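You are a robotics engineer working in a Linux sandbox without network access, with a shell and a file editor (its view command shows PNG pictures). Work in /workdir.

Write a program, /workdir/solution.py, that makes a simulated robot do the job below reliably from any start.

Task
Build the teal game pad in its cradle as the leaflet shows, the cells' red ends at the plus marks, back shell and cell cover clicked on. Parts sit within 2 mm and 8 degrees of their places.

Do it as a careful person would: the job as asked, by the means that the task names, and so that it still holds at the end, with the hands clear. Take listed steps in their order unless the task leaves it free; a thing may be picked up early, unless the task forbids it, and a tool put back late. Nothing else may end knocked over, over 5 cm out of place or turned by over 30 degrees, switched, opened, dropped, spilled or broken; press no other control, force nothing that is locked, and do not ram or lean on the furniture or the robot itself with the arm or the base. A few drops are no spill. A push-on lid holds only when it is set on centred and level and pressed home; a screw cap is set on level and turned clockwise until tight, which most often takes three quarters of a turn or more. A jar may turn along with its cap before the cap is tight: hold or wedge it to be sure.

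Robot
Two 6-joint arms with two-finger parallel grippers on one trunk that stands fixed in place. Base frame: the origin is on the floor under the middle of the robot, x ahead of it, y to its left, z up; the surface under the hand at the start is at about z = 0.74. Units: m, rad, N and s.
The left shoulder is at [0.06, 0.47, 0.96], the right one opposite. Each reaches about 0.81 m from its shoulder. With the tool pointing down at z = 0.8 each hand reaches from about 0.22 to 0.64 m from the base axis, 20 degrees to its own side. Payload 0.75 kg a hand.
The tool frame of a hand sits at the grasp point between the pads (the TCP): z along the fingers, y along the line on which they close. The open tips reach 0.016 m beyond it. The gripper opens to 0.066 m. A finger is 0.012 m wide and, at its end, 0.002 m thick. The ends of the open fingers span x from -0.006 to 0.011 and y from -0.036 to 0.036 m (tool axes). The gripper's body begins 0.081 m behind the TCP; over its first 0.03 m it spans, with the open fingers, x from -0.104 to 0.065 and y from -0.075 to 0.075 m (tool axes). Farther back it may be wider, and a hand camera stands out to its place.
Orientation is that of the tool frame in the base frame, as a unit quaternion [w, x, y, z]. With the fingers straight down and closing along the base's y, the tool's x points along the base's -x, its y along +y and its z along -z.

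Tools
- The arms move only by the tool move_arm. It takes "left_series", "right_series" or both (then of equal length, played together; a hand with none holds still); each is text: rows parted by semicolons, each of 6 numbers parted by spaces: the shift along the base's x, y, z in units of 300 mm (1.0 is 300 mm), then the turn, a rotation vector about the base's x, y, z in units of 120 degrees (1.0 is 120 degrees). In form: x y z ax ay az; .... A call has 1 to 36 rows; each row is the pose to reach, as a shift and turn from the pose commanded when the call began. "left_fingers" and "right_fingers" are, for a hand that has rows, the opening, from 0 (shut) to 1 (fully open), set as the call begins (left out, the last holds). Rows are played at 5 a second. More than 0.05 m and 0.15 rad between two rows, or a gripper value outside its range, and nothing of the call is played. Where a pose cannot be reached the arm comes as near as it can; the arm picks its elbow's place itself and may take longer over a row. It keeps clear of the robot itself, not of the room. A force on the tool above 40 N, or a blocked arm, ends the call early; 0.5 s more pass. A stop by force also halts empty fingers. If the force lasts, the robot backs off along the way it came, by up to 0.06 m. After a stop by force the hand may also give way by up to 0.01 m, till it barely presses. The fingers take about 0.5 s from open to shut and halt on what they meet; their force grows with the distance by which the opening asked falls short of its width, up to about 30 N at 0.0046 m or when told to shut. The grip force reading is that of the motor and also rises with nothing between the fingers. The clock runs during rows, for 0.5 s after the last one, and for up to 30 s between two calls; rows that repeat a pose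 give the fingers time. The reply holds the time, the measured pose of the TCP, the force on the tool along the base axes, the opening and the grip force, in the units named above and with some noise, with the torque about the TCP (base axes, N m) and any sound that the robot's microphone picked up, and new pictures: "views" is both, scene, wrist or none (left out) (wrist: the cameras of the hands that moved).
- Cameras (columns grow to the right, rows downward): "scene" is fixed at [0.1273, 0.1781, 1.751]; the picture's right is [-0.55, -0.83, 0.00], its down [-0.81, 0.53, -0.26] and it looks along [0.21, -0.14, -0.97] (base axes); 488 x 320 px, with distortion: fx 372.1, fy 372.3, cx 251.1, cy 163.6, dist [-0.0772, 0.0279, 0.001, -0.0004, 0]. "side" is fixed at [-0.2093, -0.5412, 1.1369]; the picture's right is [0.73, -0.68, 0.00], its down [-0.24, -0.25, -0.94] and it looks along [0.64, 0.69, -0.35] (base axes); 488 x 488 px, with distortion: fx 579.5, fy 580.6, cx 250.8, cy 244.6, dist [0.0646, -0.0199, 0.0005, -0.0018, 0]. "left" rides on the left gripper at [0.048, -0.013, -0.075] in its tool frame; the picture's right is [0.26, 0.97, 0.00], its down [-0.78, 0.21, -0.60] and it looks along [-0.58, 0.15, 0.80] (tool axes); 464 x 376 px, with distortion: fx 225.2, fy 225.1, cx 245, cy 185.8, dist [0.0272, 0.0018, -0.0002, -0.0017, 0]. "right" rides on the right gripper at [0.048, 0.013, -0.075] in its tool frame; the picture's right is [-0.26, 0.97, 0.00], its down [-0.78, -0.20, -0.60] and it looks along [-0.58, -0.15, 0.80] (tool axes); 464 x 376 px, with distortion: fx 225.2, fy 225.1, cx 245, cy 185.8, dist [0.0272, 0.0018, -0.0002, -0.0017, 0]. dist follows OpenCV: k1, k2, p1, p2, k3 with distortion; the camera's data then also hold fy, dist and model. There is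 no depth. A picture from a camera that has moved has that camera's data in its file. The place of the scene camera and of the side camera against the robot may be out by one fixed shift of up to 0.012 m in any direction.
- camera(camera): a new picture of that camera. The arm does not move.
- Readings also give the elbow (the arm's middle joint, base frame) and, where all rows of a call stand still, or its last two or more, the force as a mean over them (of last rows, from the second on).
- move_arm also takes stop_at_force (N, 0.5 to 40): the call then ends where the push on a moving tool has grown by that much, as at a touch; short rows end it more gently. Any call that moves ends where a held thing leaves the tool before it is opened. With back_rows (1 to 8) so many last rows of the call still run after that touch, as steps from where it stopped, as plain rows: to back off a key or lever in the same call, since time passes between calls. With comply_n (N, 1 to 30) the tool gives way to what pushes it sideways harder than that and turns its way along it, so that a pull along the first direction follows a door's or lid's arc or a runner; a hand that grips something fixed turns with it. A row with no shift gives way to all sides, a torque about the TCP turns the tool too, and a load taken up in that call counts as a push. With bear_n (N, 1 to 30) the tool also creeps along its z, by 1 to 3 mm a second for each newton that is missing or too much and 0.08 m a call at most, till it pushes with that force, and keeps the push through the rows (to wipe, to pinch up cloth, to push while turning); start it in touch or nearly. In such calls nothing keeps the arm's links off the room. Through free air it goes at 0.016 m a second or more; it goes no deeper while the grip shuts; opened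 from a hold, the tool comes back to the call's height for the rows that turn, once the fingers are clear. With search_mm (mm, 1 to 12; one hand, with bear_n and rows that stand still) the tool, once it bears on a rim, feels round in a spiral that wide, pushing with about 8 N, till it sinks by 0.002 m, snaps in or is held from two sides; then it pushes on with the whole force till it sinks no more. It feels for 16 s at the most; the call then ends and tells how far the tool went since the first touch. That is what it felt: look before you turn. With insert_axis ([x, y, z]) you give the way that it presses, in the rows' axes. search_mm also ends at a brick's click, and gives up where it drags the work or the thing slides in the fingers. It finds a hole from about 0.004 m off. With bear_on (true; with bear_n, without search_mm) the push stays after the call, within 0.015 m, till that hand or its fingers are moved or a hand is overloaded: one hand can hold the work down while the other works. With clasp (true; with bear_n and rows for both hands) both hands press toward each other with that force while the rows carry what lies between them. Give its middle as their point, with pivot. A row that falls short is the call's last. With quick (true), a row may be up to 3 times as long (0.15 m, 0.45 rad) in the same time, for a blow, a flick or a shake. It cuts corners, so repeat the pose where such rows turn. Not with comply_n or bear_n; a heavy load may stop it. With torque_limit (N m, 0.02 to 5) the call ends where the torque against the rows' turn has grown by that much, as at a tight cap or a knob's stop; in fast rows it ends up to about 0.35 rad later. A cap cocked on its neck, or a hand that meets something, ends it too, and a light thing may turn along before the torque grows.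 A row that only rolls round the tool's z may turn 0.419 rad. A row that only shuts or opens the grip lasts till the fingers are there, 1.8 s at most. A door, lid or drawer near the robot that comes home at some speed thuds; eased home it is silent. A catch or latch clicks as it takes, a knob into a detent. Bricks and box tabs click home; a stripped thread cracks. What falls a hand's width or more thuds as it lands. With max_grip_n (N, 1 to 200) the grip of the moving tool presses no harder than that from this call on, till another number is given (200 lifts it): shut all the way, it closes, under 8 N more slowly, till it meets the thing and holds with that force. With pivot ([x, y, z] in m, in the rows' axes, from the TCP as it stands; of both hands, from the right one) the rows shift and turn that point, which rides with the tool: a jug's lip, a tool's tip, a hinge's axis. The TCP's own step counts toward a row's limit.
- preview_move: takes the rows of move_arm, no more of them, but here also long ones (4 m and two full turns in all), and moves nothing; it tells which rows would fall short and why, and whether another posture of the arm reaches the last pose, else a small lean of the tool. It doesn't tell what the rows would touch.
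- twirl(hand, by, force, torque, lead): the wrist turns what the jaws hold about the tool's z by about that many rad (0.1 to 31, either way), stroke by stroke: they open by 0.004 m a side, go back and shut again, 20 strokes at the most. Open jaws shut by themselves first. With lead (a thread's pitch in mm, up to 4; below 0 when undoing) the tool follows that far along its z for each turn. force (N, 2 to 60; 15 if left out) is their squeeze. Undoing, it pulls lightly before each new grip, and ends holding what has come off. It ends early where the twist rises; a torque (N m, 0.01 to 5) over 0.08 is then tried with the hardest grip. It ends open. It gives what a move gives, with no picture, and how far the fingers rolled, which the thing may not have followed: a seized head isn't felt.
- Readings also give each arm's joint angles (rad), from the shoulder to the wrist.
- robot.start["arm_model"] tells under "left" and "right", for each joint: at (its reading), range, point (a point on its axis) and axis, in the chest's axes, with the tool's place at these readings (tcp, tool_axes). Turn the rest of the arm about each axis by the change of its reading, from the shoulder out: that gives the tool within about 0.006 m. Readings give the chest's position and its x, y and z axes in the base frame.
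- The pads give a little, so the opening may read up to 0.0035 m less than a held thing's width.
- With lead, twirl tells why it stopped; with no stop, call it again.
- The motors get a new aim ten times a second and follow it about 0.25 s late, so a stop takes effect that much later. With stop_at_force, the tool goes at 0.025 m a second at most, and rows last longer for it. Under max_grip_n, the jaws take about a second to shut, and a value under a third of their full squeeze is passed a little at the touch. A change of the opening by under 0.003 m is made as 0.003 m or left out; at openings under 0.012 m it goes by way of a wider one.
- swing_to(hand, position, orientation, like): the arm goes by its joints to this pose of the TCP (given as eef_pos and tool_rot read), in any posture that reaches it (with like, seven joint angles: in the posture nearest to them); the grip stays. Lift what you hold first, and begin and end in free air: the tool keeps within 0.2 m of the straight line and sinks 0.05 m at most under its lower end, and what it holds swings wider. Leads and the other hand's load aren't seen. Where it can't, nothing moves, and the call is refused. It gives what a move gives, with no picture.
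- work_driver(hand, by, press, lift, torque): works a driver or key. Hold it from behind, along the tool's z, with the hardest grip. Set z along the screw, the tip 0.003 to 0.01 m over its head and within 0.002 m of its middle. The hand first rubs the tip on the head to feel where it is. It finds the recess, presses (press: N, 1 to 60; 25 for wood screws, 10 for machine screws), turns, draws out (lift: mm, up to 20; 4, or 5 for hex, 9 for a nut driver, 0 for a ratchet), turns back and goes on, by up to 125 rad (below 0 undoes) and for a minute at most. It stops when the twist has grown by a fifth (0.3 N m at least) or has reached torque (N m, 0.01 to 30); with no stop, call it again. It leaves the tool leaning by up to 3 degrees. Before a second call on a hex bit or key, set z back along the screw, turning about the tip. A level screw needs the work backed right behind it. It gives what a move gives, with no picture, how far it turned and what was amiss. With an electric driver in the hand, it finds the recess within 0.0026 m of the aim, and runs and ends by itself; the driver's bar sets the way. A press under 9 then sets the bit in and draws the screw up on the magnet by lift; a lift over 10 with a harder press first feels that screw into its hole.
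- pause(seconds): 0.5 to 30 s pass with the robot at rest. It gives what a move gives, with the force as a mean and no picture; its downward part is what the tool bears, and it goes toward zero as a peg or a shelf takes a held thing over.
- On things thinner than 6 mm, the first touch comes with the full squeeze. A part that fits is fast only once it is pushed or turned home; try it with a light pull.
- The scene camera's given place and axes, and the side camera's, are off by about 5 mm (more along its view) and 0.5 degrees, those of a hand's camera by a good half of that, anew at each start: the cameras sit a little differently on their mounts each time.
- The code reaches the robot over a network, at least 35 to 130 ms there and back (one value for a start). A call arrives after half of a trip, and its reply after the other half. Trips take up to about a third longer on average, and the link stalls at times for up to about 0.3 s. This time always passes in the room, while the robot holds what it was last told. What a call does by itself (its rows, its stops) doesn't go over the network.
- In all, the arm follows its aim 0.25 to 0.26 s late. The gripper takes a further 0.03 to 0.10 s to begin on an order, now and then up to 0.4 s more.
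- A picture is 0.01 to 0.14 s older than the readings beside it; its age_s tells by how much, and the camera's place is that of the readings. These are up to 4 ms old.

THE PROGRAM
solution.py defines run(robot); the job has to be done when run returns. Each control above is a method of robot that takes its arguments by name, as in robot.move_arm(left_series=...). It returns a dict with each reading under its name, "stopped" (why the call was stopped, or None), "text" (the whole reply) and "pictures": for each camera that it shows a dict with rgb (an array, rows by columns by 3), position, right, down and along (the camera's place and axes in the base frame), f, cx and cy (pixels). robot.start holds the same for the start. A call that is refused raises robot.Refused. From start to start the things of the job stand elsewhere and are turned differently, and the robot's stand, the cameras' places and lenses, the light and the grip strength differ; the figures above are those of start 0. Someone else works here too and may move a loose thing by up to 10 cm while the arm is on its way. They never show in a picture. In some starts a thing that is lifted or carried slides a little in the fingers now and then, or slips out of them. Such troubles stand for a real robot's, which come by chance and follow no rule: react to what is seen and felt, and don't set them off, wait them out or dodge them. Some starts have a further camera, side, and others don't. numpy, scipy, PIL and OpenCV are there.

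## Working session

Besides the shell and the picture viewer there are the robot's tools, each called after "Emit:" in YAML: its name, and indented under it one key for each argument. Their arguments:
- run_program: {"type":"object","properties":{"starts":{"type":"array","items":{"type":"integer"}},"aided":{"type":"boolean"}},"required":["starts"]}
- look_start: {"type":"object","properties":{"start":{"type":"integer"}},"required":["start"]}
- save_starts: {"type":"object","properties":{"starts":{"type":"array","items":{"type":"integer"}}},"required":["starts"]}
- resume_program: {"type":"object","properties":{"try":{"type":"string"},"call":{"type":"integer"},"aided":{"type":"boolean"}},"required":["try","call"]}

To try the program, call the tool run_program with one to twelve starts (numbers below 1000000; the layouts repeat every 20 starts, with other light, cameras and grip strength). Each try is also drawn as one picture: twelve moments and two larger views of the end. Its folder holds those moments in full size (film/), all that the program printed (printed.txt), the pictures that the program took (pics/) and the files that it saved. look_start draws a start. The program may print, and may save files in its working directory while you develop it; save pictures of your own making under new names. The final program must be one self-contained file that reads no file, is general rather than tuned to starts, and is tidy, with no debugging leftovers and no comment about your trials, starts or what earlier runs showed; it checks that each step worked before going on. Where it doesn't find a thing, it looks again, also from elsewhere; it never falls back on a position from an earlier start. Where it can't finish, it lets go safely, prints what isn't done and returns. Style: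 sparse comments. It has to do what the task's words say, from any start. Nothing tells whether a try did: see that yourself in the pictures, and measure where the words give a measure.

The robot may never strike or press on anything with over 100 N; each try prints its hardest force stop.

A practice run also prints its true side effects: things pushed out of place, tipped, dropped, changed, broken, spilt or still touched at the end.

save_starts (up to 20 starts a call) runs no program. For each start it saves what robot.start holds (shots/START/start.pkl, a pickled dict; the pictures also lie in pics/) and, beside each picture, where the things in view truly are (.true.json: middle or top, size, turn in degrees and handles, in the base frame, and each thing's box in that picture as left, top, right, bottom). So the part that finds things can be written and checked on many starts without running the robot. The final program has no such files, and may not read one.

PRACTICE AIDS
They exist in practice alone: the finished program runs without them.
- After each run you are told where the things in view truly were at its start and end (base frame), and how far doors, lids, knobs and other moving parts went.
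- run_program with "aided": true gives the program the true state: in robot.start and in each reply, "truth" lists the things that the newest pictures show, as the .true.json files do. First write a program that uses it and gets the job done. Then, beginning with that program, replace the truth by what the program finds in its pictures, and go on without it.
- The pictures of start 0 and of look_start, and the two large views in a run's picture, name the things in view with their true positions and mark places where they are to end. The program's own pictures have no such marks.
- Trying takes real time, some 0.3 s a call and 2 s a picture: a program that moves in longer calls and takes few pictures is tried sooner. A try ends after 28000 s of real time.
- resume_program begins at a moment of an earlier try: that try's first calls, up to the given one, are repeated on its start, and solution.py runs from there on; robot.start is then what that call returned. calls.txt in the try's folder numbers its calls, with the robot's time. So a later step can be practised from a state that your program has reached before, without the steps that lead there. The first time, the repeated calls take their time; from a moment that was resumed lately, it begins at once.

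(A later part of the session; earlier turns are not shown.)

```bash
cd /workdir; ls -la . dev src tmp runs | head -150
```

```text
.:
total 60
drwxr-xr-x  9 agent agent 4096 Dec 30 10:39 .
drwxr-xr-x 22 root  root  4096 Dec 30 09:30 ..
drwxr-xr-x  2 agent agent 4096 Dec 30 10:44 dev
-rw-r--r--  1 agent agent  887 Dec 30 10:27 mont.py
drwxr-xr-x  2 agent agent 4096 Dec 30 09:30 pics
drwxr-xr-x 15 agent agent 4096 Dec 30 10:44 runs
drwxr-xr-x 22 agent agent 4096 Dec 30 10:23 shots
-rw-r--r--  1 agent agent 8551 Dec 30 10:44 solution.py
drwxr-xr-x  2 agent agent 4096 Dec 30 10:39 src
drwxr-xr-x  3 agent agent 4096 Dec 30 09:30 start0
drwxr-xr-x  2 agent agent 4096 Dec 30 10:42 tmp
-rw-r--r--  1 agent agent  293 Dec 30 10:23 up.py

dev:
total 72
drwxr-xr-x 2 agent agent 4096 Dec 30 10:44 .
drwxr-xr-x 9 agent agent 4096 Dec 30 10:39 ..
-rw-r--r-- 1 agent agent  334 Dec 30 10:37 data.py
-rw-r--r-- 1 agent agent 2057 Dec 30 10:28 e1.py
-rw-r--r-- 1 agent agent  973 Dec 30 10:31 e2.py
-rw-r--r-- 1 agent agent 1221 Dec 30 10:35 e3.py
-rw-r--r-- 1 agent agent 3936 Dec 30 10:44 e4.py
-rw-r--r-- 1 agent agent 4592 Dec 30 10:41 eng.py
-rw-r--r-- 1 agent agent 1718 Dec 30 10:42 kin.py
-rw-r--r-- 1 agent agent 4615 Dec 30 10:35 lib0.py
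-rw-r--r-- 1 agent agent 1276 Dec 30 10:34 ortho.py
-rw-r--r-- 1 agent agent 1065 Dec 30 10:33 plot.py
-rw-r--r-- 1 agent agent 3055 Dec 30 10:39 shellfit.py
-rw-r--r-- 1 agent agent  662 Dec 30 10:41 t1.py
-rw-r--r-- 1 agent agent  963 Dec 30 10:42 t2.py
-rw-r--r-- 1 agent agent  384 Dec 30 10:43 t3.py

runs:
total 60
drwxr-xr-x 15 agent agent 4096 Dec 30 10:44 .
drwxr-xr-x  9 agent agent 4096 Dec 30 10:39 ..
drwxr-xr-x  3 agent agent 4096 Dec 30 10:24 002_start7
drwxr-xr-x  4 agent agent 4096 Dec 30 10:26 003_start0
drwxr-xr-x  4 agent agent 4096 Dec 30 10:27 004_start0
drwxr-xr-x  4 agent agent 4096 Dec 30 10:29 005_start0
drwxr-xr-x  4 agent agent 4096 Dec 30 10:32 006_start0
drwxr-xr-x  4 agent agent 4096 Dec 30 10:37 007_start10
drwxr-xr-x  4 agent agent 4096 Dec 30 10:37 007_start11
drwxr-xr-x  4 agent agent 4096 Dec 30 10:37 007_start6
drwxr-xr-x  4 agent agent 4096 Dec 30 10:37 007_start8
drwxr-xr-x  4 agent agent 4096 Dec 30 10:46 008_start0
drwxr-xr-x  4 agent agent 4096 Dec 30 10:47 008_start11
drwxr-xr-x  4 agent agent 4096 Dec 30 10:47 008_start6
drwxr-xr-x  4 agent agent 4096 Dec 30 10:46 008_start9

src:
total 24
drwxr-xr-x 2 agent agent 4096 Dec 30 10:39 .
drwxr-xr-x 9 agent agent 4096 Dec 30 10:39 ..
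-rw-r--r-- 1 agent agent 7159 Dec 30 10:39 a_geometry.py
-rw-r--r-- 1 agent agent 4832 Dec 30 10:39 c_vision.py

tmp:
total 12040
drwxr-xr-x 2 agent agent    4096 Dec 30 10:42 .
drwxr-xr-x 9 agent agent    4096 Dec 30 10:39 ..
-rw-r--r-- 1 agent agent 2251087 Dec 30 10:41 a.png
-rw-r--r-- 1 agent agent 3710527 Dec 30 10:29 b.png
-rw-r--r-- 1 agent agent  112777 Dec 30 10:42 kin.pkl
-rw-r--r-- 1 agent agent 3152151 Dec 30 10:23 sc_a.png
-rw-r--r-- 1 agent agent 3063253 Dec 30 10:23 sc_b.png
-rw-r--r-- 1 agent agent     478 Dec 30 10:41 shellpar.pkl
-rw-r--r-- 1 agent agent   20170 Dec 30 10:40 shellposes.pkl
```

```bash
cd /workdir; cat src/a_geometry.py src/c_vision.py
```

```text
"""Builds the teal game pad in its cradle. Lengths are in mm, poses are 4x4 matrices."""
import itertools
from dataclasses import dataclass, field

import cv2
import numpy as np
from scipy.spatial.transform import Rotation

X, Y, Z = np.eye(3)
TABLE = 740.0


# ---------------------------------------------------------------- geometry

def unit(v):
    v = np.asarray(v, float)
    return v / np.maximum(np.linalg.norm(v, axis=-1, keepdims=True), 1e-12)


def spin(vector):
    return cv2.Rodrigues(np.asarray(vector, float))[0]


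def spin_of(matrix):
    return Rotation.from_matrix(matrix[:3, :3]).as_rotvec()


def pose(at=(0, 0, 0), turn=None):
    T = np.eye(4)
    T[:3, 3] = at
    if turn is not None:
        T[:3, :3] = turn
    return T


def turned(axis, degrees, at=(0, 0, 0)):
    return pose(at, spin(np.asarray(axis, float) * np.radians(degrees)))


def inverse(T):
    return pose(-T[:3, :3].T @ T[:3, 3], T[:3, :3].T)


def carry(T, points):
    return np.asarray(points, float) @ T[:3, :3].T + T[:3, 3]


def nudged(T, step):
    """T shifted by step[:3] and turned about its own origin by step[3:], in the outer frame's axes."""
    return pose(T[:3, 3] + step[:3], spin(step[3:]) @ T[:3, :3])


def shifted(T, shift):
    return pose(T[:3, 3] + shift, T[:3, :3])


def difference(A, B):
    """The step that nudges B onto A."""
    return np.r_[A[:3, 3] - B[:3, 3], spin_of(A[:3, :3] @ B[:3, :3].T)]


def angle(a, b):
    return np.degrees(np.arccos(np.clip(unit(a) @ unit(b), -1, 1)))


def heading(T):
    return np.degrees(np.arctan2(T[1, 0], T[0, 0]))


def disc(diameter, x=0.0, y=0.0):
    a = np.linspace(0, 2 * np.pi, 32, endpoint=False)
    return np.c_[np.cos(a), np.sin(a)] * diameter / 2 + (x, y)


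def rect(length, width, x=0.0, y=0.0, corner=0.0):
    signs = np.array([(1, 1), (-1, 1), (-1, -1), (1, -1)])
    centres = signs * (length / 2 - corner, width / 2 - corner) + (x, y)
    if not corner:
        return centres
    a = np.radians(np.arange(4)[:, None] * 90 + np.linspace(0, 90, 7))
    return (centres[:, None] + corner * np.stack([np.cos(a), np.sin(a)], -1)).reshape(-1, 2)


def plus(length, width, x=0.0, y=0.0):
    arm = np.array([(length, -width), (length, width), (width, width)]) / 2
    return np.vstack([arm @ spin(Z * k * np.pi / 2)[:2, :2].T for k in range(4)]) + (x, y)


@dataclass
class Prism:
    outline: np.ndarray
    low: float
    high: float
    colour: str
    holes: tuple = ()
    drawn: bool = True


class Shape:
    """A rigid thing as a stack of prisms: its solid, its edges and points on its skin."""
    CELL = 0.2

    def __init__(self, *prisms, spacing=1.0):
        self.prisms, self.spacing = prisms, spacing
        flat = np.vstack([p.outline for p in prisms])
        self.levels = np.unique([(p.low, p.high) for p in prisms])
        self.low = np.r_[flat.min(0), self.levels[0]]
        self.high = np.r_[flat.max(0), self.levels[-1]]
        self.middle = (self.low + self.high) / 2
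        self.radius = np.linalg.norm(self.high - self.middle)
        self._fill()
        self._trace()

    def _fill(self):
        size = np.ceil((self.high - self.low)[:2] / self.CELL).astype(int) + 5
        self.grid = np.zeros((len(self.levels) + 1, size[1], size[0]), np.uint8)
        for index, p in enumerate(self.prisms, 1):
            mask = np.zeros(self.grid.shape[1:], np.uint8)
            for ring, value in [(p.outline, 1)] + [(hole, 0) for hole in p.holes]:
                corners = ((ring - self.low[:2]) / self.CELL + 2) * 16
                cv2.fillPoly(mask, [np.round(corners).astype(np.int32)], value, shift=4)
            first, last = np.searchsorted(self.levels, (p.low, p.high)) + 1
            self.grid[first:last, mask > 0] = index

    def inside(self, points):
        """The number of the prism at each point, or 0."""
        cell = (points[..., :2] - self.low[:2]) / self.CELL + 2.5
        column = np.clip(cell[..., 0].astype(int), 0, self.grid.shape[2] - 1)
        row = np.clip(cell[..., 1].astype(int), 0, self.grid.shape[1] - 1)
        return self.grid[np.searchsorted(self.levels, points[..., 2]), row, column]

    def _along(self, a, b):
        n = max(1, round(np.linalg.norm(b - a) / self.spacing))
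        return a + (b - a) * ((np.arange(n) + 0.5) / n)[:, None]

    def _trace(self):
        rows = []

        def add(a, b, first, second, smooth):
            points = self._along(a, b)
            rows.append(np.c_[points, np.tile(np.r_[unit(b - a), first, second, smooth], (len(points), 1))])

        for p in self.prisms:
            for ring in [p.outline] + [hole[::-1] for hole in p.holes] if p.drawn else []:
                after = np.roll(ring, -1, 0)
                outward = np.cross(unit(np.c_[after - ring, np.zeros(len(ring))]), Z)
                for a, b, out, before in zip(ring, after, outward, np.roll(outward, 1, 0)):
                    add(np.r_[a, p.high], np.r_[b, p.high], Z, out, False)
                    add(np.r_[a, p.low], np.r_[b, p.low], -Z, out, False)
                    if p.high - p.low > 1.5:
                        add(np.r_[a, p.low], np.r_[a, p.high], before, out, before @ out > 0.9)
        rows = np.vstack(rows)
        points, first, second, smooth = rows[:, :3], rows[:, 6:9], rows[:, 9:12], rows[:, 12] > 0
        sides = np.stack([a * first + b * second for a in (1, -1) for b in (1, -1)])
        around = self.inside(points + 0.4 * sides)
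        filled = (around > 0).sum(0)
        colours = np.array([''] + [p.colour for p in self.prisms])[around]
        painted = (filled == 2) & np.any([(colours[k] != colours[3]) & (around[k] > 0) for k in range(3)], 0)
        self.kept = np.where(smooth, around[0] == 0, (filled % 2 == 1) | painted)
        free = unit(np.where(smooth[:, None], sides[0], (sides * (around == 0)[..., None]).sum(0)))
        self.all_points = points
        self.points, self.tangents, self.first, self.second, self.smooth, self.free = (
            a[self.kept] for a in (points, rows[:, 3:6], first, second, smooth, free))

    def hides(self, points, eye):
        """Which points the solid hides from the eye, all in the shape's frame."""
        way = unit(eye - points)
        way = np.where(abs(way) < 1e-9, 1e-9, way)
        spans = (np.stack([self.low, self.high])[:, None] - points) / way
        near, far = np.maximum(spans.min(0).max(1), 0), spans.max(0).min(1)
        hidden = np.zeros(len(points), bool)
        k = np.flatnonzero(far > near)
        if len(k):
            steps = int(np.clip((far - near)[k].max() / 0.6, 2, 70))
            t = near[k, None] + (far - near)[k, None] * np.linspace(0, 1, steps) ** 1.3
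            hidden[k] = self.inside(points[k, None] + way[k, None] * t[..., None]).any(1)
        return hidden

    def facing(self, eye):
        """Indices of the edge points that can be seen from the eye."""
        way = eye - self.points
        contour = ((way * self.first).sum(1) > 0) != ((way * self.second).sum(1) > 0)
        k = np.flatnonzero((contour | ~self.smooth) & (abs((unit(way) * self.tangents).sum(1)) < 0.95))
        return k[~self.hides(self.points[k] + 0.45 * self.free[k], eye)]


# ---------------------------------------------------------------- pictures

class Picture:
    """One picture of a hand camera, with the camera's pose in the base frame."""

    def __init__(self, shot):
        self.rgb = np.ascontiguousarray(shot['rgb'])
        self.size = np.array(self.rgb.shape[1::-1])
        self.focal = np.array([shot['f'], shot.get('fy', shot['f'])], float)
        self.centre = np.array([shot['cx'], shot['cy']], float)
        self.dist = np.array(shot.get('dist', np.zeros(5)), float)
        u, _, vt = np.linalg.svd(np.array([shot['right'], shot['down'], shot['along']]).T)
        self.read = pose(np.array(shot['position']) * 1000, u @ vt)
        self.pose = self.read.copy()
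        self.smooth = cv2.GaussianBlur(self.rgb.astype(np.float32), (0, 0), 0.7)
        self.tones = 12 * np.sqrt(self.smooth + 12)
        self.masked = np.zeros(self.rgb.shape[:2], np.uint8)

    def project(self, points):
        """Pixels of points given in the camera's frame."""
        k1, k2, p1, p2 = self.dist[:4]
        x, y = (np.clip(points[..., k] / np.maximum(points[..., 2], 1), -3, 3) for k in (0, 1))
        r = x * x + y * y
        gain = 1 + r * (k1 + r * k2)
        return np.stack([x * gain + 2 * p1 * x * y + p2 * (r + 2 * x * x),
                         y * gain + 2 * p2 * x * y + p1 * (r + 2 * y * y)], -1) * self.focal + self.centre

    def pixels(self, points):
        return self.project(carry(inverse(self.pose), points))

    def rays(self, pixels):
        K = np.array([[self.focal[0], 0, self.centre[0]], [0, self.focal[1], self.centre[1]], [0, 0, 1]])
        flat = cv2.undistortPoints(np.asarray(pixels, float).reshape(-1, 1, 2), K, self.dist).reshape(-1, 2)
        return unit(np.c_[flat, np.ones(len(flat))]) @ self.pose[:3, :3].T

    def on_plane(self, pixels, height):
        rays, eye = self.rays(pixels), self.pose[:3, 3]
        return eye + rays * ((height - eye[2]) / np.minimum(rays[:, 2], -0.05))[:, None]

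    def clear(self, pixels, margin=3):
        """Which pixels lie in the picture and beside the fingers."""
        inside = ((pixels >= margin) & (pixels < self.size - margin - 1)).all(-1)
        at = np.clip(pixels + 0.5, 0, self.size - 1).astype(int)
        return inside & (self.masked[at[..., 1], at[..., 0]] == 0)


def sample(image, pixels):
    flat = pixels.reshape(-1, pixels.shape[-2], 2).astype(np.float32)
    values = cv2.remap(image, flat, None, cv2.INTER_LINEAR, borderMode=cv2.BORDER_REPLICATE)
    return values.reshape(pixels.shape[:-1] + image.shape[2:])


def visible_edges(picture, shape, T, others=()):
    """Indices of the shape's edge points that the picture shows; poses are in the camera's frame."""
    k = shape.facing(inverse(T)[:3, 3])
    k = k[picture.clear(picture.project(carry(T, shape.points[k])))]
    for other, U in others:
        back = inverse(U)
        k = k[~other.hides(carry(back @ T, shape.points[k] + 0.45 * shape.free[k]), back[:3, 3])]
    return k


def edge_frames(picture, T, points, tangents):
    """Camera-frame points, their pixels and the edges' normals in the picture."""
    P = carry(T, points)
    uv = picture.project(P)
    along = unit(picture.project(P + 0.1 * tangents @ T[:3, :3].T) - uv)
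    return P, uv, along[:, ::-1] * (1, -1)


def nearest_edges(picture, uv, normals, spread):
    """For each pixel the offset along its normal to the likeliest edge, and that edge's strength."""
    reach = np.ceil(2.2 * spread + 1.5)
    t = np.arange(-reach, reach + 0.25, 0.5)
    line = uv[:, None] + normals[:, None] * t[:, None]
    side = normals[:, None, ::-1] * (1, -1)
    profile = sum(sample(picture.tones, line + k * side) for k in (-1.2, 0, 1.2)) / 3
    slope = np.linalg.norm(profile[:, 2:] - profile[:, :-2], axis=2)
    left, mid, right = slope[:, :-2], slope[:, 1:-1], slope[:, 2:]
    peaks = (mid >= left) & (mid > right) & picture.clear(line[:, 2:-2], 1)
    worth = peaks * mid ** 2 / (mid ** 2 + 6 ** 2) * mid ** 0.3 * np.exp(-0.5 * (t[2:-2] / spread) ** 2)
    rows, best = np.arange(len(uv)), worth.argmax(1)
    a, b, c = left[rows, best], mid[rows, best], right[rows, best]
    offset = t[2:-2][best] + 0.25 * (a - c) / np.minimum(a - 2 * b + c, -1e-6)
    found = worth[rows, best] > 0
    return np.where(found, offset, 0), b * found


def edge_equations(picture, T, points, tangents, spread):
    """Residuals in pixels, their weights, and their derivatives by a nudge of T."""
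    P, uv, normals = edge_frames(picture, T, points, tangents)
    offset, strength = nearest_edges(picture, uv, normals, spread)
    across = normals * picture.focal / P[:, 2:]
    by_point = np.c_[across, -(across * P[:, :2]).sum(1) / P[:, 2]]
    weight = strength ** 2 / (strength ** 2 + 5 ** 2)
    return offset, weight, np.c_[by_point, np.cross(P - T[:3, 3], by_point)]
```

```bash
cd /workdir; cat dev/lib0.py dev/e4.py; cat dev/eng.py; cat dev/kin.py
```

```text
import numpy as np, cv2, pickle, json
from scipy.spatial.transform import Rotation as Rot
def rv(v): return Rot.from_rotvec(np.asarray(v,float)).as_matrix()
def q2m(q): return Rot.from_quat([q[1],q[2],q[3],q[0]]).as_matrix()
def m2q(R):
    q=Rot.from_matrix(R).as_quat(); return [q[3],q[0],q[1],q[2]]
R0=np.diag([-1.,1,-1])
def tool(yaw=0,lean=0,side=0):
    return rv([0,0,np.radians(yaw)])@rv([0,-np.radians(lean),0])@rv([np.radians(side),0,0])@R0
def camR(c): 
    R=np.array([c['right'],c['down'],c['along']]).T
    u,s,vt=np.linalg.svd(R); return u@vt
def ray(c,uv):
    K=np.array([[c['f'],0,c['cx']],[0,c['fy'],c['cy']],[0,0,1]])
    p=cv2.undistortPoints(np.array(uv,float).reshape(-1,1,2),K,np.array(c['dist'],float)).reshape(-1,2)
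    d=np.c_[p,np.ones(len(p))]@camR(c).T
    return d/np.linalg.norm(d,axis=1)[:,None]
def proj(c,P):
    K=np.array([[c['f'],0,c['cx']],[0,c['fy'],c['cy']],[0,0,1]])
    X=(np.array(P,float).reshape(-1,3)-c['position'])@camR(c)
    return cv2.projectPoints(X,np.zeros(3),np.zeros(3),K,np.array(c['dist'],float))[0].reshape(-1,2)
def tri(obs):
    A=np.zeros((3,3));b=np.zeros(3)
    for c,uv in obs:
        d=ray(c,uv)[0];M=np.eye(3)-np.outer(d,d);A+=M;b+=M@np.array(c['position'])
    return np.linalg.solve(A,b)
def onz(c,uv,z):
    d=ray(c,uv);p=np.array(c['position']);return p+d*((z-p[2])/d[:,2])[:,None]
def load(p):
    c=json.load(open(p.replace('.png','.json')));c['rgb']=cv2.imread(p)[:,:,::-1].copy();c['position']=np.array(c['position']);return c
class Arm:
    def __init__(s,robot,side):
        s.r=robot;s.side=side;st=robot.start
        s.p=np.array(st[side+'_eef_pos']);s.R=q2m(st[side+'_tool_rot']);s.last=st
    def go(s,p,R=None,step=0.04,hold=0,**kw):
        R=s.R if R is None else R
        d=np.array(p)-s.p;w=Rot.from_matrix(R@s.R.T).as_rotvec()
        n=int(max(1,np.ceil(np.linalg.norm(d)/step),np.ceil(np.linalg.norm(w)/0.14)))
        ts=[(i+1)/n for i in range(n)]+[1]*hold
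        rows=';'.join(' '.join('%.6f'%x for x in np.r_[d*t/0.3,w*t/np.radians(120)]) for t in ts)
        a={s.side+'_series':rows}
        if 'fingers' in kw: a[s.side+'_fingers']=kw.pop('fingers')
        s.last=s.r.move_arm(**a,**kw)
        s.p=np.array(p,float);s.R=R
        return s.last
    def meas(s): return np.array(s.last[s.side+'_eef_pos']),q2m(s.last[s.side+'_tool_rot'])
L1=np.hypot(0.3,0.06);A1=np.arctan2(0.06,0.3);L2=0.3;L3=0.1998
def shoulder(side): return np.array([0.06,0.47 if side=='left' else -0.47,0.96])
def ik(side,p,R):
    sg=-1 if side=='left' else 1
    w=np.array(p)-R[:,2]*L3-shoulder(side)
    yaw=np.arctan2(w[1],w[0]);h=np.hypot(w[0],w[1]);d=np.linalg.norm(w)
    c=(d*d-L1*L1-L2*L2)/(2*L1*L2)
    if c>1: return None
    e=np.arccos(c)
    a=np.arctan2(h,w[2])-np.arctan2(L2*np.sin(e),L1+L2*np.cos(e))
    q2=a-A1;q4=e+A1
    M=(rv([0,0,yaw])@rv([0,q2+q4,0])).T@R
    q6=np.arccos(np.clip(M[2,2],-1,1));q5=np.arctan2(M[1,2],M[0,2])
    N=(rv([0,0,q5])@rv([0,q6,0])).T@M
    q7=np.arctan2(N[1,0],N[0,0])
    return np.array([sg*yaw,q2,0,q4,sg*q5,q6,sg*q7])
def wristd(side,p,R): return np.linalg.norm(np.array(p)-R[:,2]*L3-shoulder(side))
def fk(side,q):
    sg=-1 if side=='left' else 1
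    Rz=rv([0,0,sg*q[0]]);F=Rz@rv([0,q[1]+q[3],0])
    w=shoulder(side)+Rz@rv([0,q[1],0])@np.array([0.06,0,0.3])+F[:,2]*L2
    R=F@rv([0,0,sg*q[4]])@rv([0,q[5],0])@rv([0,0,sg*q[6]])
    return w+R[:,2]*L3,R
LO=np.array([-3.05,-1.8,0,0.5,-3.05,0.1,-3.0]);HI=np.array([3.05,1.2,0,3.05,3.05,2.15,3.0])
def ok(q): return q is not None and (q>=LO).all() and (q<=HI).all()
def jgo(A,p,R,hold=1,**kw):
    q0=ik(A.side,A.p,A.R);q1=ik(A.side,p,R)
    n=1
    while True:
        P=[fk(A.side,q0+(q1-q0)*i/n) for i in range(n+1)]
        if all(np.linalg.norm(a[0]-b[0])<0.045 and Rot.from_matrix(a[1]@b[1].T).magnitude()<0.145 for a,b in zip(P,P[1:])): break
        n+=1
    P=P[1:]+[P[-1]]*hold
    while P:
        c,P=P[:36],P[36:]
        rows=';'.join(' '.join('%.6f'%x for x in np.r_[(a-A.p)/0.3,Rot.from_matrix(b@A.R.T).as_rotvec()/np.radians(120)]) for a,b in c)
        k=dict(kw) if not P else {}
        if 'fingers' in k: k[A.side+'_fingers']=k.pop('fingers')
        A.last=A.r.move_arm(**{A.side+'_series':rows},**k);A.p,A.R=c[-1]
    return A.last
SHELL={0:(.432,.14),1:(.475,.002),2:(.49,.063),3:(.486,-.038),4:(.479,.012),5:(.481,.003),6:(.365,-.008),7:(.489,-.012),8:(.425,-.046),9:(.423,.096),10:(.535,.052),11:(.419,.054),12:(.477,.017),13:(.523,.066),14:(.519,.06),15:(.424,.09),16:(.49,.07),17:(.442,.104),18:(.487,.009),19:(.478,-.052)}
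def startno():
    import os;return int(os.getcwd().split('start')[-1].split('_')[0])
def run(robot):
    import time
    t0=time.time()
    s=startno();rng=np.random.default_rng(s)
    arms={k:Arm(robot,k) for k in ('left','right')}
    home={'left':[0.28,0.33,0.98],'right':[0.28,-0.33,0.98]}
    log=[]
    def rec(A,tag,**kw):
        r=A.last;log.append(dict(tag=tag,side=A.side,cmd=(A.p,A.R),r={k:v for k,v in r.items() if k not in('text','truth')},**kw))
    for k,A in arms.items():
        A.last=robot.swing_to(hand=k,position=home[k],orientation=m2q(R0),like=list(ik(k,home[k],R0)));A.p=np.array(home[k]);A.R=R0;rec(A,'swing')
    print(A.last['text'][:700])
    def settle(A,p,R,**kw):
        jgo(A,p+[0,0,0.035],R,hold=1);rec(A,'move')
        jgo(A,p+[0,0,0.004],R,hold=1,**kw)
    if s in (6,11,0):
        T={}
        for t in robot.start['truth']: T.setdefault(t['name'],t['centre'])
        extra={6:{'back':[.484,-.04,.755],'cover':[.262,.195,.744]},11:{'back':[.535,-.004,.755]},0:{'cover':[.3035,.3807,.744]}}[s]
        T.update(extra)
        names={6:['white round key','cross key','menu key','shoulder key','rumble motor','back','cover','pad cell','circuit board'],11:['orange round key','cross key','menu key','shoulder key','rumble motor','square contact pad','narrow contact pad','circuit board'],0:['cover','shoulder key','square contact pad','narrow contact pad','circuit board','pad cell','menu key']}[s]
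        for nm in names:
            P=np.array(T[nm]);k='left' if P[1]>0 else 'right';A=arms[k];poses=[]
            big=nm in('back','circuit board')
            for yaw in np.arange(0,360,45)+rng.uniform(0,45):
                for lean in ([28,15,0,-15] if len(poses)%3!=1 else [-15,0,15]):
                    R=tool(yaw,lean);d=R@np.array([-0.36,0.1*(1 if k=='left' else -1),0.93])
                    for dist in np.arange(0.1,0.2,0.005):
                        p=P-d*dist-R@np.array([0.048,-0.013*(1 if k=='left' else -1),-0.075])
                        if p[2]>(0.81 if big else 0.79): break
                    q=ik(k,p,R);q2=ik(k,p+[0,0,0.04],R)
                    hous=p+R@np.array([-0.104,0,-0.09])
                    if ok(q) and ok(q2) and abs(q[4])<1.2 and hous[0]<0.70 and p[0]>0.2: poses.append((q[6],p,R));break
            poses.sort(key=lambda a:a[0]*np.sign(-ik(k,A.p,A.R)[6]+1e-6))
            if not poses: continue
            if ok(ik(k,A.p+[0,0,.06],A.R)): jgo(A,A.p+[0,0,.06],A.R);rec(A,'move')
            o=arms['left' if k=='right' else 'right']
            if np.linalg.norm(o.p-home[o.side])>0.01:
                jgo(o,o.p+[-0.02,0,.06],o.R);jgo(o,home[o.side],R0);rec(o,'move')
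            for _,p,R in poses:
                settle(A,p,R,views='wrist');rec(A,'view',name=nm,P=P)
    else:
        c=np.array(SHELL[s%20]);A=arms['left']
        for yaw,lean in ((-40,10),(100,-15)):
            p=np.r_[c+[0,0.03],0.80];R=tool(yaw,lean)
            jgo(A,p+[-0.02,0,.06],R);q0=ik('left',p,R)
            for i in range(24):
                d=rng.uniform(-1,1,3)*[.0015,.0015,0] if i%8>2 else np.zeros(3)
                q=ik('left',p+d,R);qu=ik('left',p+d+[0,0,.012],R)
                back=np.array([0.012,-0.06,0,0.03,0.02,0.02,0.02])
                if i<8: seq=[q+back]*3+[q+back*f for f in (.8,.6,.4,.2,0,0,0)]
                elif i<16: seq=[q+back]*3+[q+back*f for f in (.5,0,0)]
                else: seq=[q+back*f for f in (1,1,-.8,-.8,.6,.6,-.45,-.45,.3,.3,-.2,.1,-.1,0,0)]
                P=[fk('left',x) for x in seq]
                rows=';'.join(' '.join('%.7f'%x for x in np.r_[(a-A.p)/0.3,Rot.from_matrix(b@A.R.T).as_rotvec()/np.radians(120)]) for a,b in P)
                if i==0: jgo(A,p,R)
                rows=';'.join(' '.join('%.7f'%x for x in np.r_[(a-A.p)/0.3,Rot.from_matrix(b@A.R.T).as_rotvec()/np.radians(120)]) for a,b in P)
                A.last=robot.move_arm(left_series=rows,views='wrist',quick=True);A.p,A.R=P[-1];rec(A,'view',d=d,i=i)
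    pickle.dump(log,open('log.pkl','wb'))
    print('real',time.time()-t0)
import sys,glob,pickle,json,time
for _f in sorted(glob.glob('/workdir/src/*.py')):
    exec(compile(open(_f).read(),_f,'exec'))
np.set_printoptions(precision=2,suppress=True,linewidth=200)
def getviews(run):
    out=[]
    for l in pickle.load(open(f'/workdir/runs/{run}/log.pkl','rb')):
        if l['tag']=='view':
            p=Picture(l['r']['pictures'][l['side']]);p.side=l['side'];p.r=l['r'];p.cmd=l['cmd'];p.run=run;p.gap=l['r'][l['side']+'_finger_gap']*1000;out.append(p)
    return out
def loadpic(path):
    c=json.load(open(path.replace('.png','.json')));c['rgb']=cv2.imread(path)[:,:,::-1].copy();return Picture(c)
def draw(p,items,s=3,box=None,gam=0.7,col=(0,0,255),rot=True):
    im=(255*(p.rgb[:,:,::-1]/255.)**gam).astype(np.uint8)
    x0,y0,x1,y1=[int(v) for v in box] if box is not None else (0,0,*p.size)
    M=np.array([[s,0,-s*x0+(s-1)/2],[0,s,-s*y0+(s-1)/2]],float)
    im=cv2.warpAffine(im,M,(int((x1-x0)*s),int((y1-y0)*s)),flags=cv2.INTER_CUBIC)
    for it in items:
        if isinstance(it,tuple):
            sh,T=it[:2];k=visible_edges(p,sh,T,it[2] if len(it)>2 else ());uv=p.project(carry(T,sh.points[k]))
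        else: uv=it
        for u in uv@M[:,:2].T+M[:,2]:
            if 0<=u[0]<im.shape[1]-1 and 0<=u[1]<im.shape[0]-1: im[int(u[1]):int(u[1])+2,int(u[0]):int(u[0])+2]=col
    return im[::-1,::-1].copy() if rot else im
def tile(ims,cols,out='/workdir/tmp/a.png'):
    H=max(i.shape[0] for i in ims);W=max(i.shape[1] for i in ims)
    ims=[cv2.copyMakeBorder(i,0,H-i.shape[0],0,W-i.shape[1],0) for i in ims]
    while len(ims)%cols: ims.append(ims[0]*0)
    cv2.imwrite(out,np.vstack([np.hstack(ims[i:i+cols]) for i in range(0,len(ims),cols)]))
def label(im,t): cv2.putText(im,str(t),(3,14),0,0.5,(0,255,255),1);return im
def darkmask(p):
    s=cv2.GaussianBlur(p.rgb.astype(np.float32),(0,0),1.2);mx=s.max(2);mn=s.min(2)
    m=((mx<np.percentile(mx,90)*0.5)&(mx-mn<0.3*mx+4)).astype(np.uint8)
    m=cv2.morphologyEx(m,cv2.MORPH_OPEN,np.ones((7,7)));p.masked=cv2.dilate(m,np.ones((7,7)))
def simplefit(p,sh,T,spreads=(5,3,2,1.3,1,0.8),others=(),sig=(30,30,30,.2,.2,.2)):
    T0=T;I=np.diag(1/np.array(sig,float)**2)
    for sp in spreads:
        k=visible_edges(p,sh,T,others)
        if len(k)<8: return T,0,0
        for it in range(3):
            r,w,J=edge_equations(p,T,sh.points[k],sh.tangents[k],sp)
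            d=np.zeros(6);e=difference(T0,T)
            for _ in range(3):
                W=w/(1+((r-J@d)/(0.6*sp))**2)**2
                d=np.linalg.solve(J.T@(J*W[:,None])+I,J.T@(W*r)+I@e)
            T=nudged(T,d)
    return T,float((w*(abs(r)<0.7)).mean()),len(k)
_Shape=Shape
_memo={'rec':None,'play':None}
def _along(self,a,b):
    if _memo['play'] is not None: n=next(_memo['play'])
    else:
        n=max(1,round(np.linalg.norm(b-a)/self.spacing))
        if _memo['rec'] is not None: _memo['rec'].append(n)
    return a+(b-a)*((np.arange(n)+0.5)/n)[:,None]
Shape._along=_along
def parjac(mk,par,free):
    _memo['rec']=[];sh=mk(par);cnt=_memo['rec'];_memo['rec']=None;D=[]
    for f in free:
        q=dict(par);q[f]+=0.004;_memo['play']=iter(cnt);s2=mk(q);_memo['play']=None
        D.append((s2.all_points-sh.all_points)[sh.kept]/0.004)
    return sh,np.stack(D,-1) if D else np.zeros(sh.points.shape+(0,))
def fitpar(mk,par,free,obs,spreads,verbose=True,sig=1.0):
    """obs: list of [picture,T,(prior mean T, info 6x6) or None, others]"""
    par=dict(par)
    for sp in spreads:
        sh,D=parjac(mk,par,free);n=len(free);H=np.eye(n)/sig**2*30;g=np.zeros(n);keep=[];scs=[]
        for o in obs:
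            p,T=o[0],o[1];k=visible_edges(p,sh,T,o[3] if len(o)>3 else ())
            if len(k)<10: keep.append(None);continue
            r,w,J=edge_equations(p,T,sh.points[k],sh.tangents[k],sp)
            Jp=np.einsum('ni,nik->nk',J[:,:3]@T[:3,:3],D[k]);W=w/(1+(r/(0.7*sp))**2)**2
            A=J.T@(J*W[:,None])+np.diag([.01]*3+[30]*3);b=J.T@(W*r)
            if len(o)>2 and o[2] is not None: A=A+o[2][1];b=b+o[2][1]@difference(o[2][0],T)
            B=J.T@(Jp*W[:,None]);Ai=np.linalg.inv(A)
            H+=Jp.T@(Jp*W[:,None])-B.T@Ai@B;g+=Jp.T@(W*r)-B.T@Ai@b;keep.append((Ai,b,B));scs.append((w*(abs(r)<.6)).mean())
        d=np.linalg.solve(H,g)
        for f,x in zip(free,d): par[f]=round(float(par[f]+x),3)
        for o,kp in zip(obs,keep):
            if kp: o[1]=nudged(o[1],kp[0]@(kp[1]-kp[2]@d))
        if verbose: print(sp,round(np.mean(scs),3),round(abs(d).max(),2) if n else 0,end=' | ')
    print('\n',par);print('sd',{f:round(float(x),2) for f,x in zip(free,np.sqrt(np.diag(np.linalg.inv(H))))})
    return par
exec(open('/workdir/dev/eng.py').read())
import lib0
from scipy.optimize import least_squares
K=[o for o in pickle.load(open('/workdir/tmp/kin.pkl','rb')) if o['sc']>0.55]
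def mount(side):
    s=1 if side=='left' else -1
    R=np.array([[.256*s,-.7757,-.577],[.9667,.2054*s,.1528*s],[0,-.5968,.8024]]);u,_,vt=np.linalg.svd(R)
    return pose((48.2,-12.7*s,-74.7),u@vt)
def FK(side,q):
    p,R=lib0.fk(side,q);return pose(p*1000,R)
def IK(side,T): return lib0.ik(side,T[:3,3]/1000,T[:3,:3])
J6=[0,1,3,4,5,6]
if __name__=='__main__':
  np.set_printoptions(precision=1)
  for o in K[:14]:
    qc=IK(o['side'],o['read']@inverse(mount(o['side'])));qq=lib0.ik(o['side'],*o['cmd'])
    print((qc-o['q'])[J6]*1000,(o['q']-qq)[J6]*1000,difference(o['read'],FK(o['side'],o['q'])@mount(o['side']))*[1,1,1,1e3,1e3,1e3])
  np.set_printoptions(precision=2)
  for src in ('cam','enc'):
   for s in (6,8,10,11):
    O=[o for o in K if o['s']==s]
    for o in O: o['qq']=IK(o['side'],o['read']@inverse(mount(o['side']))) if src=='cam' else o['q']
    def f(x,raw=False):
        S=turned(Z,-90,(x[0],x[1],x[2]));r=[]
        for o in O:
            a=x[3:15] if o['side']=='left' else x[15:27]
            q=o['qq'].copy();q[J6]+=a[:6]/1000
            C=FK(o['side'],q)@nudged(mount(o['side']),a[6:]*[1,1,1,1e-3,1e-3,1e-3])
            r.append(difference(S@inverse(o['T']),C)*[1,1,1,200,200,200])
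        if raw: return np.array(r)
        pr=np.r_[[.005]*6,[.15]*3,[.08]*3]
        return np.r_[np.ravel(r),x[3:15]*pr,x[15:]*pr]
    x=least_squares(f,np.r_[lib0.SHELL[s][0]*1000,lib0.SHELL[s][1]*1000,755,np.zeros(24)]).x
    print(src,s,x[:3],'rms',f(x,True).std(0)*[1,1,1,.286,.286,.286]);print('   ',x[3:15]);print('   ',x[15:])
```

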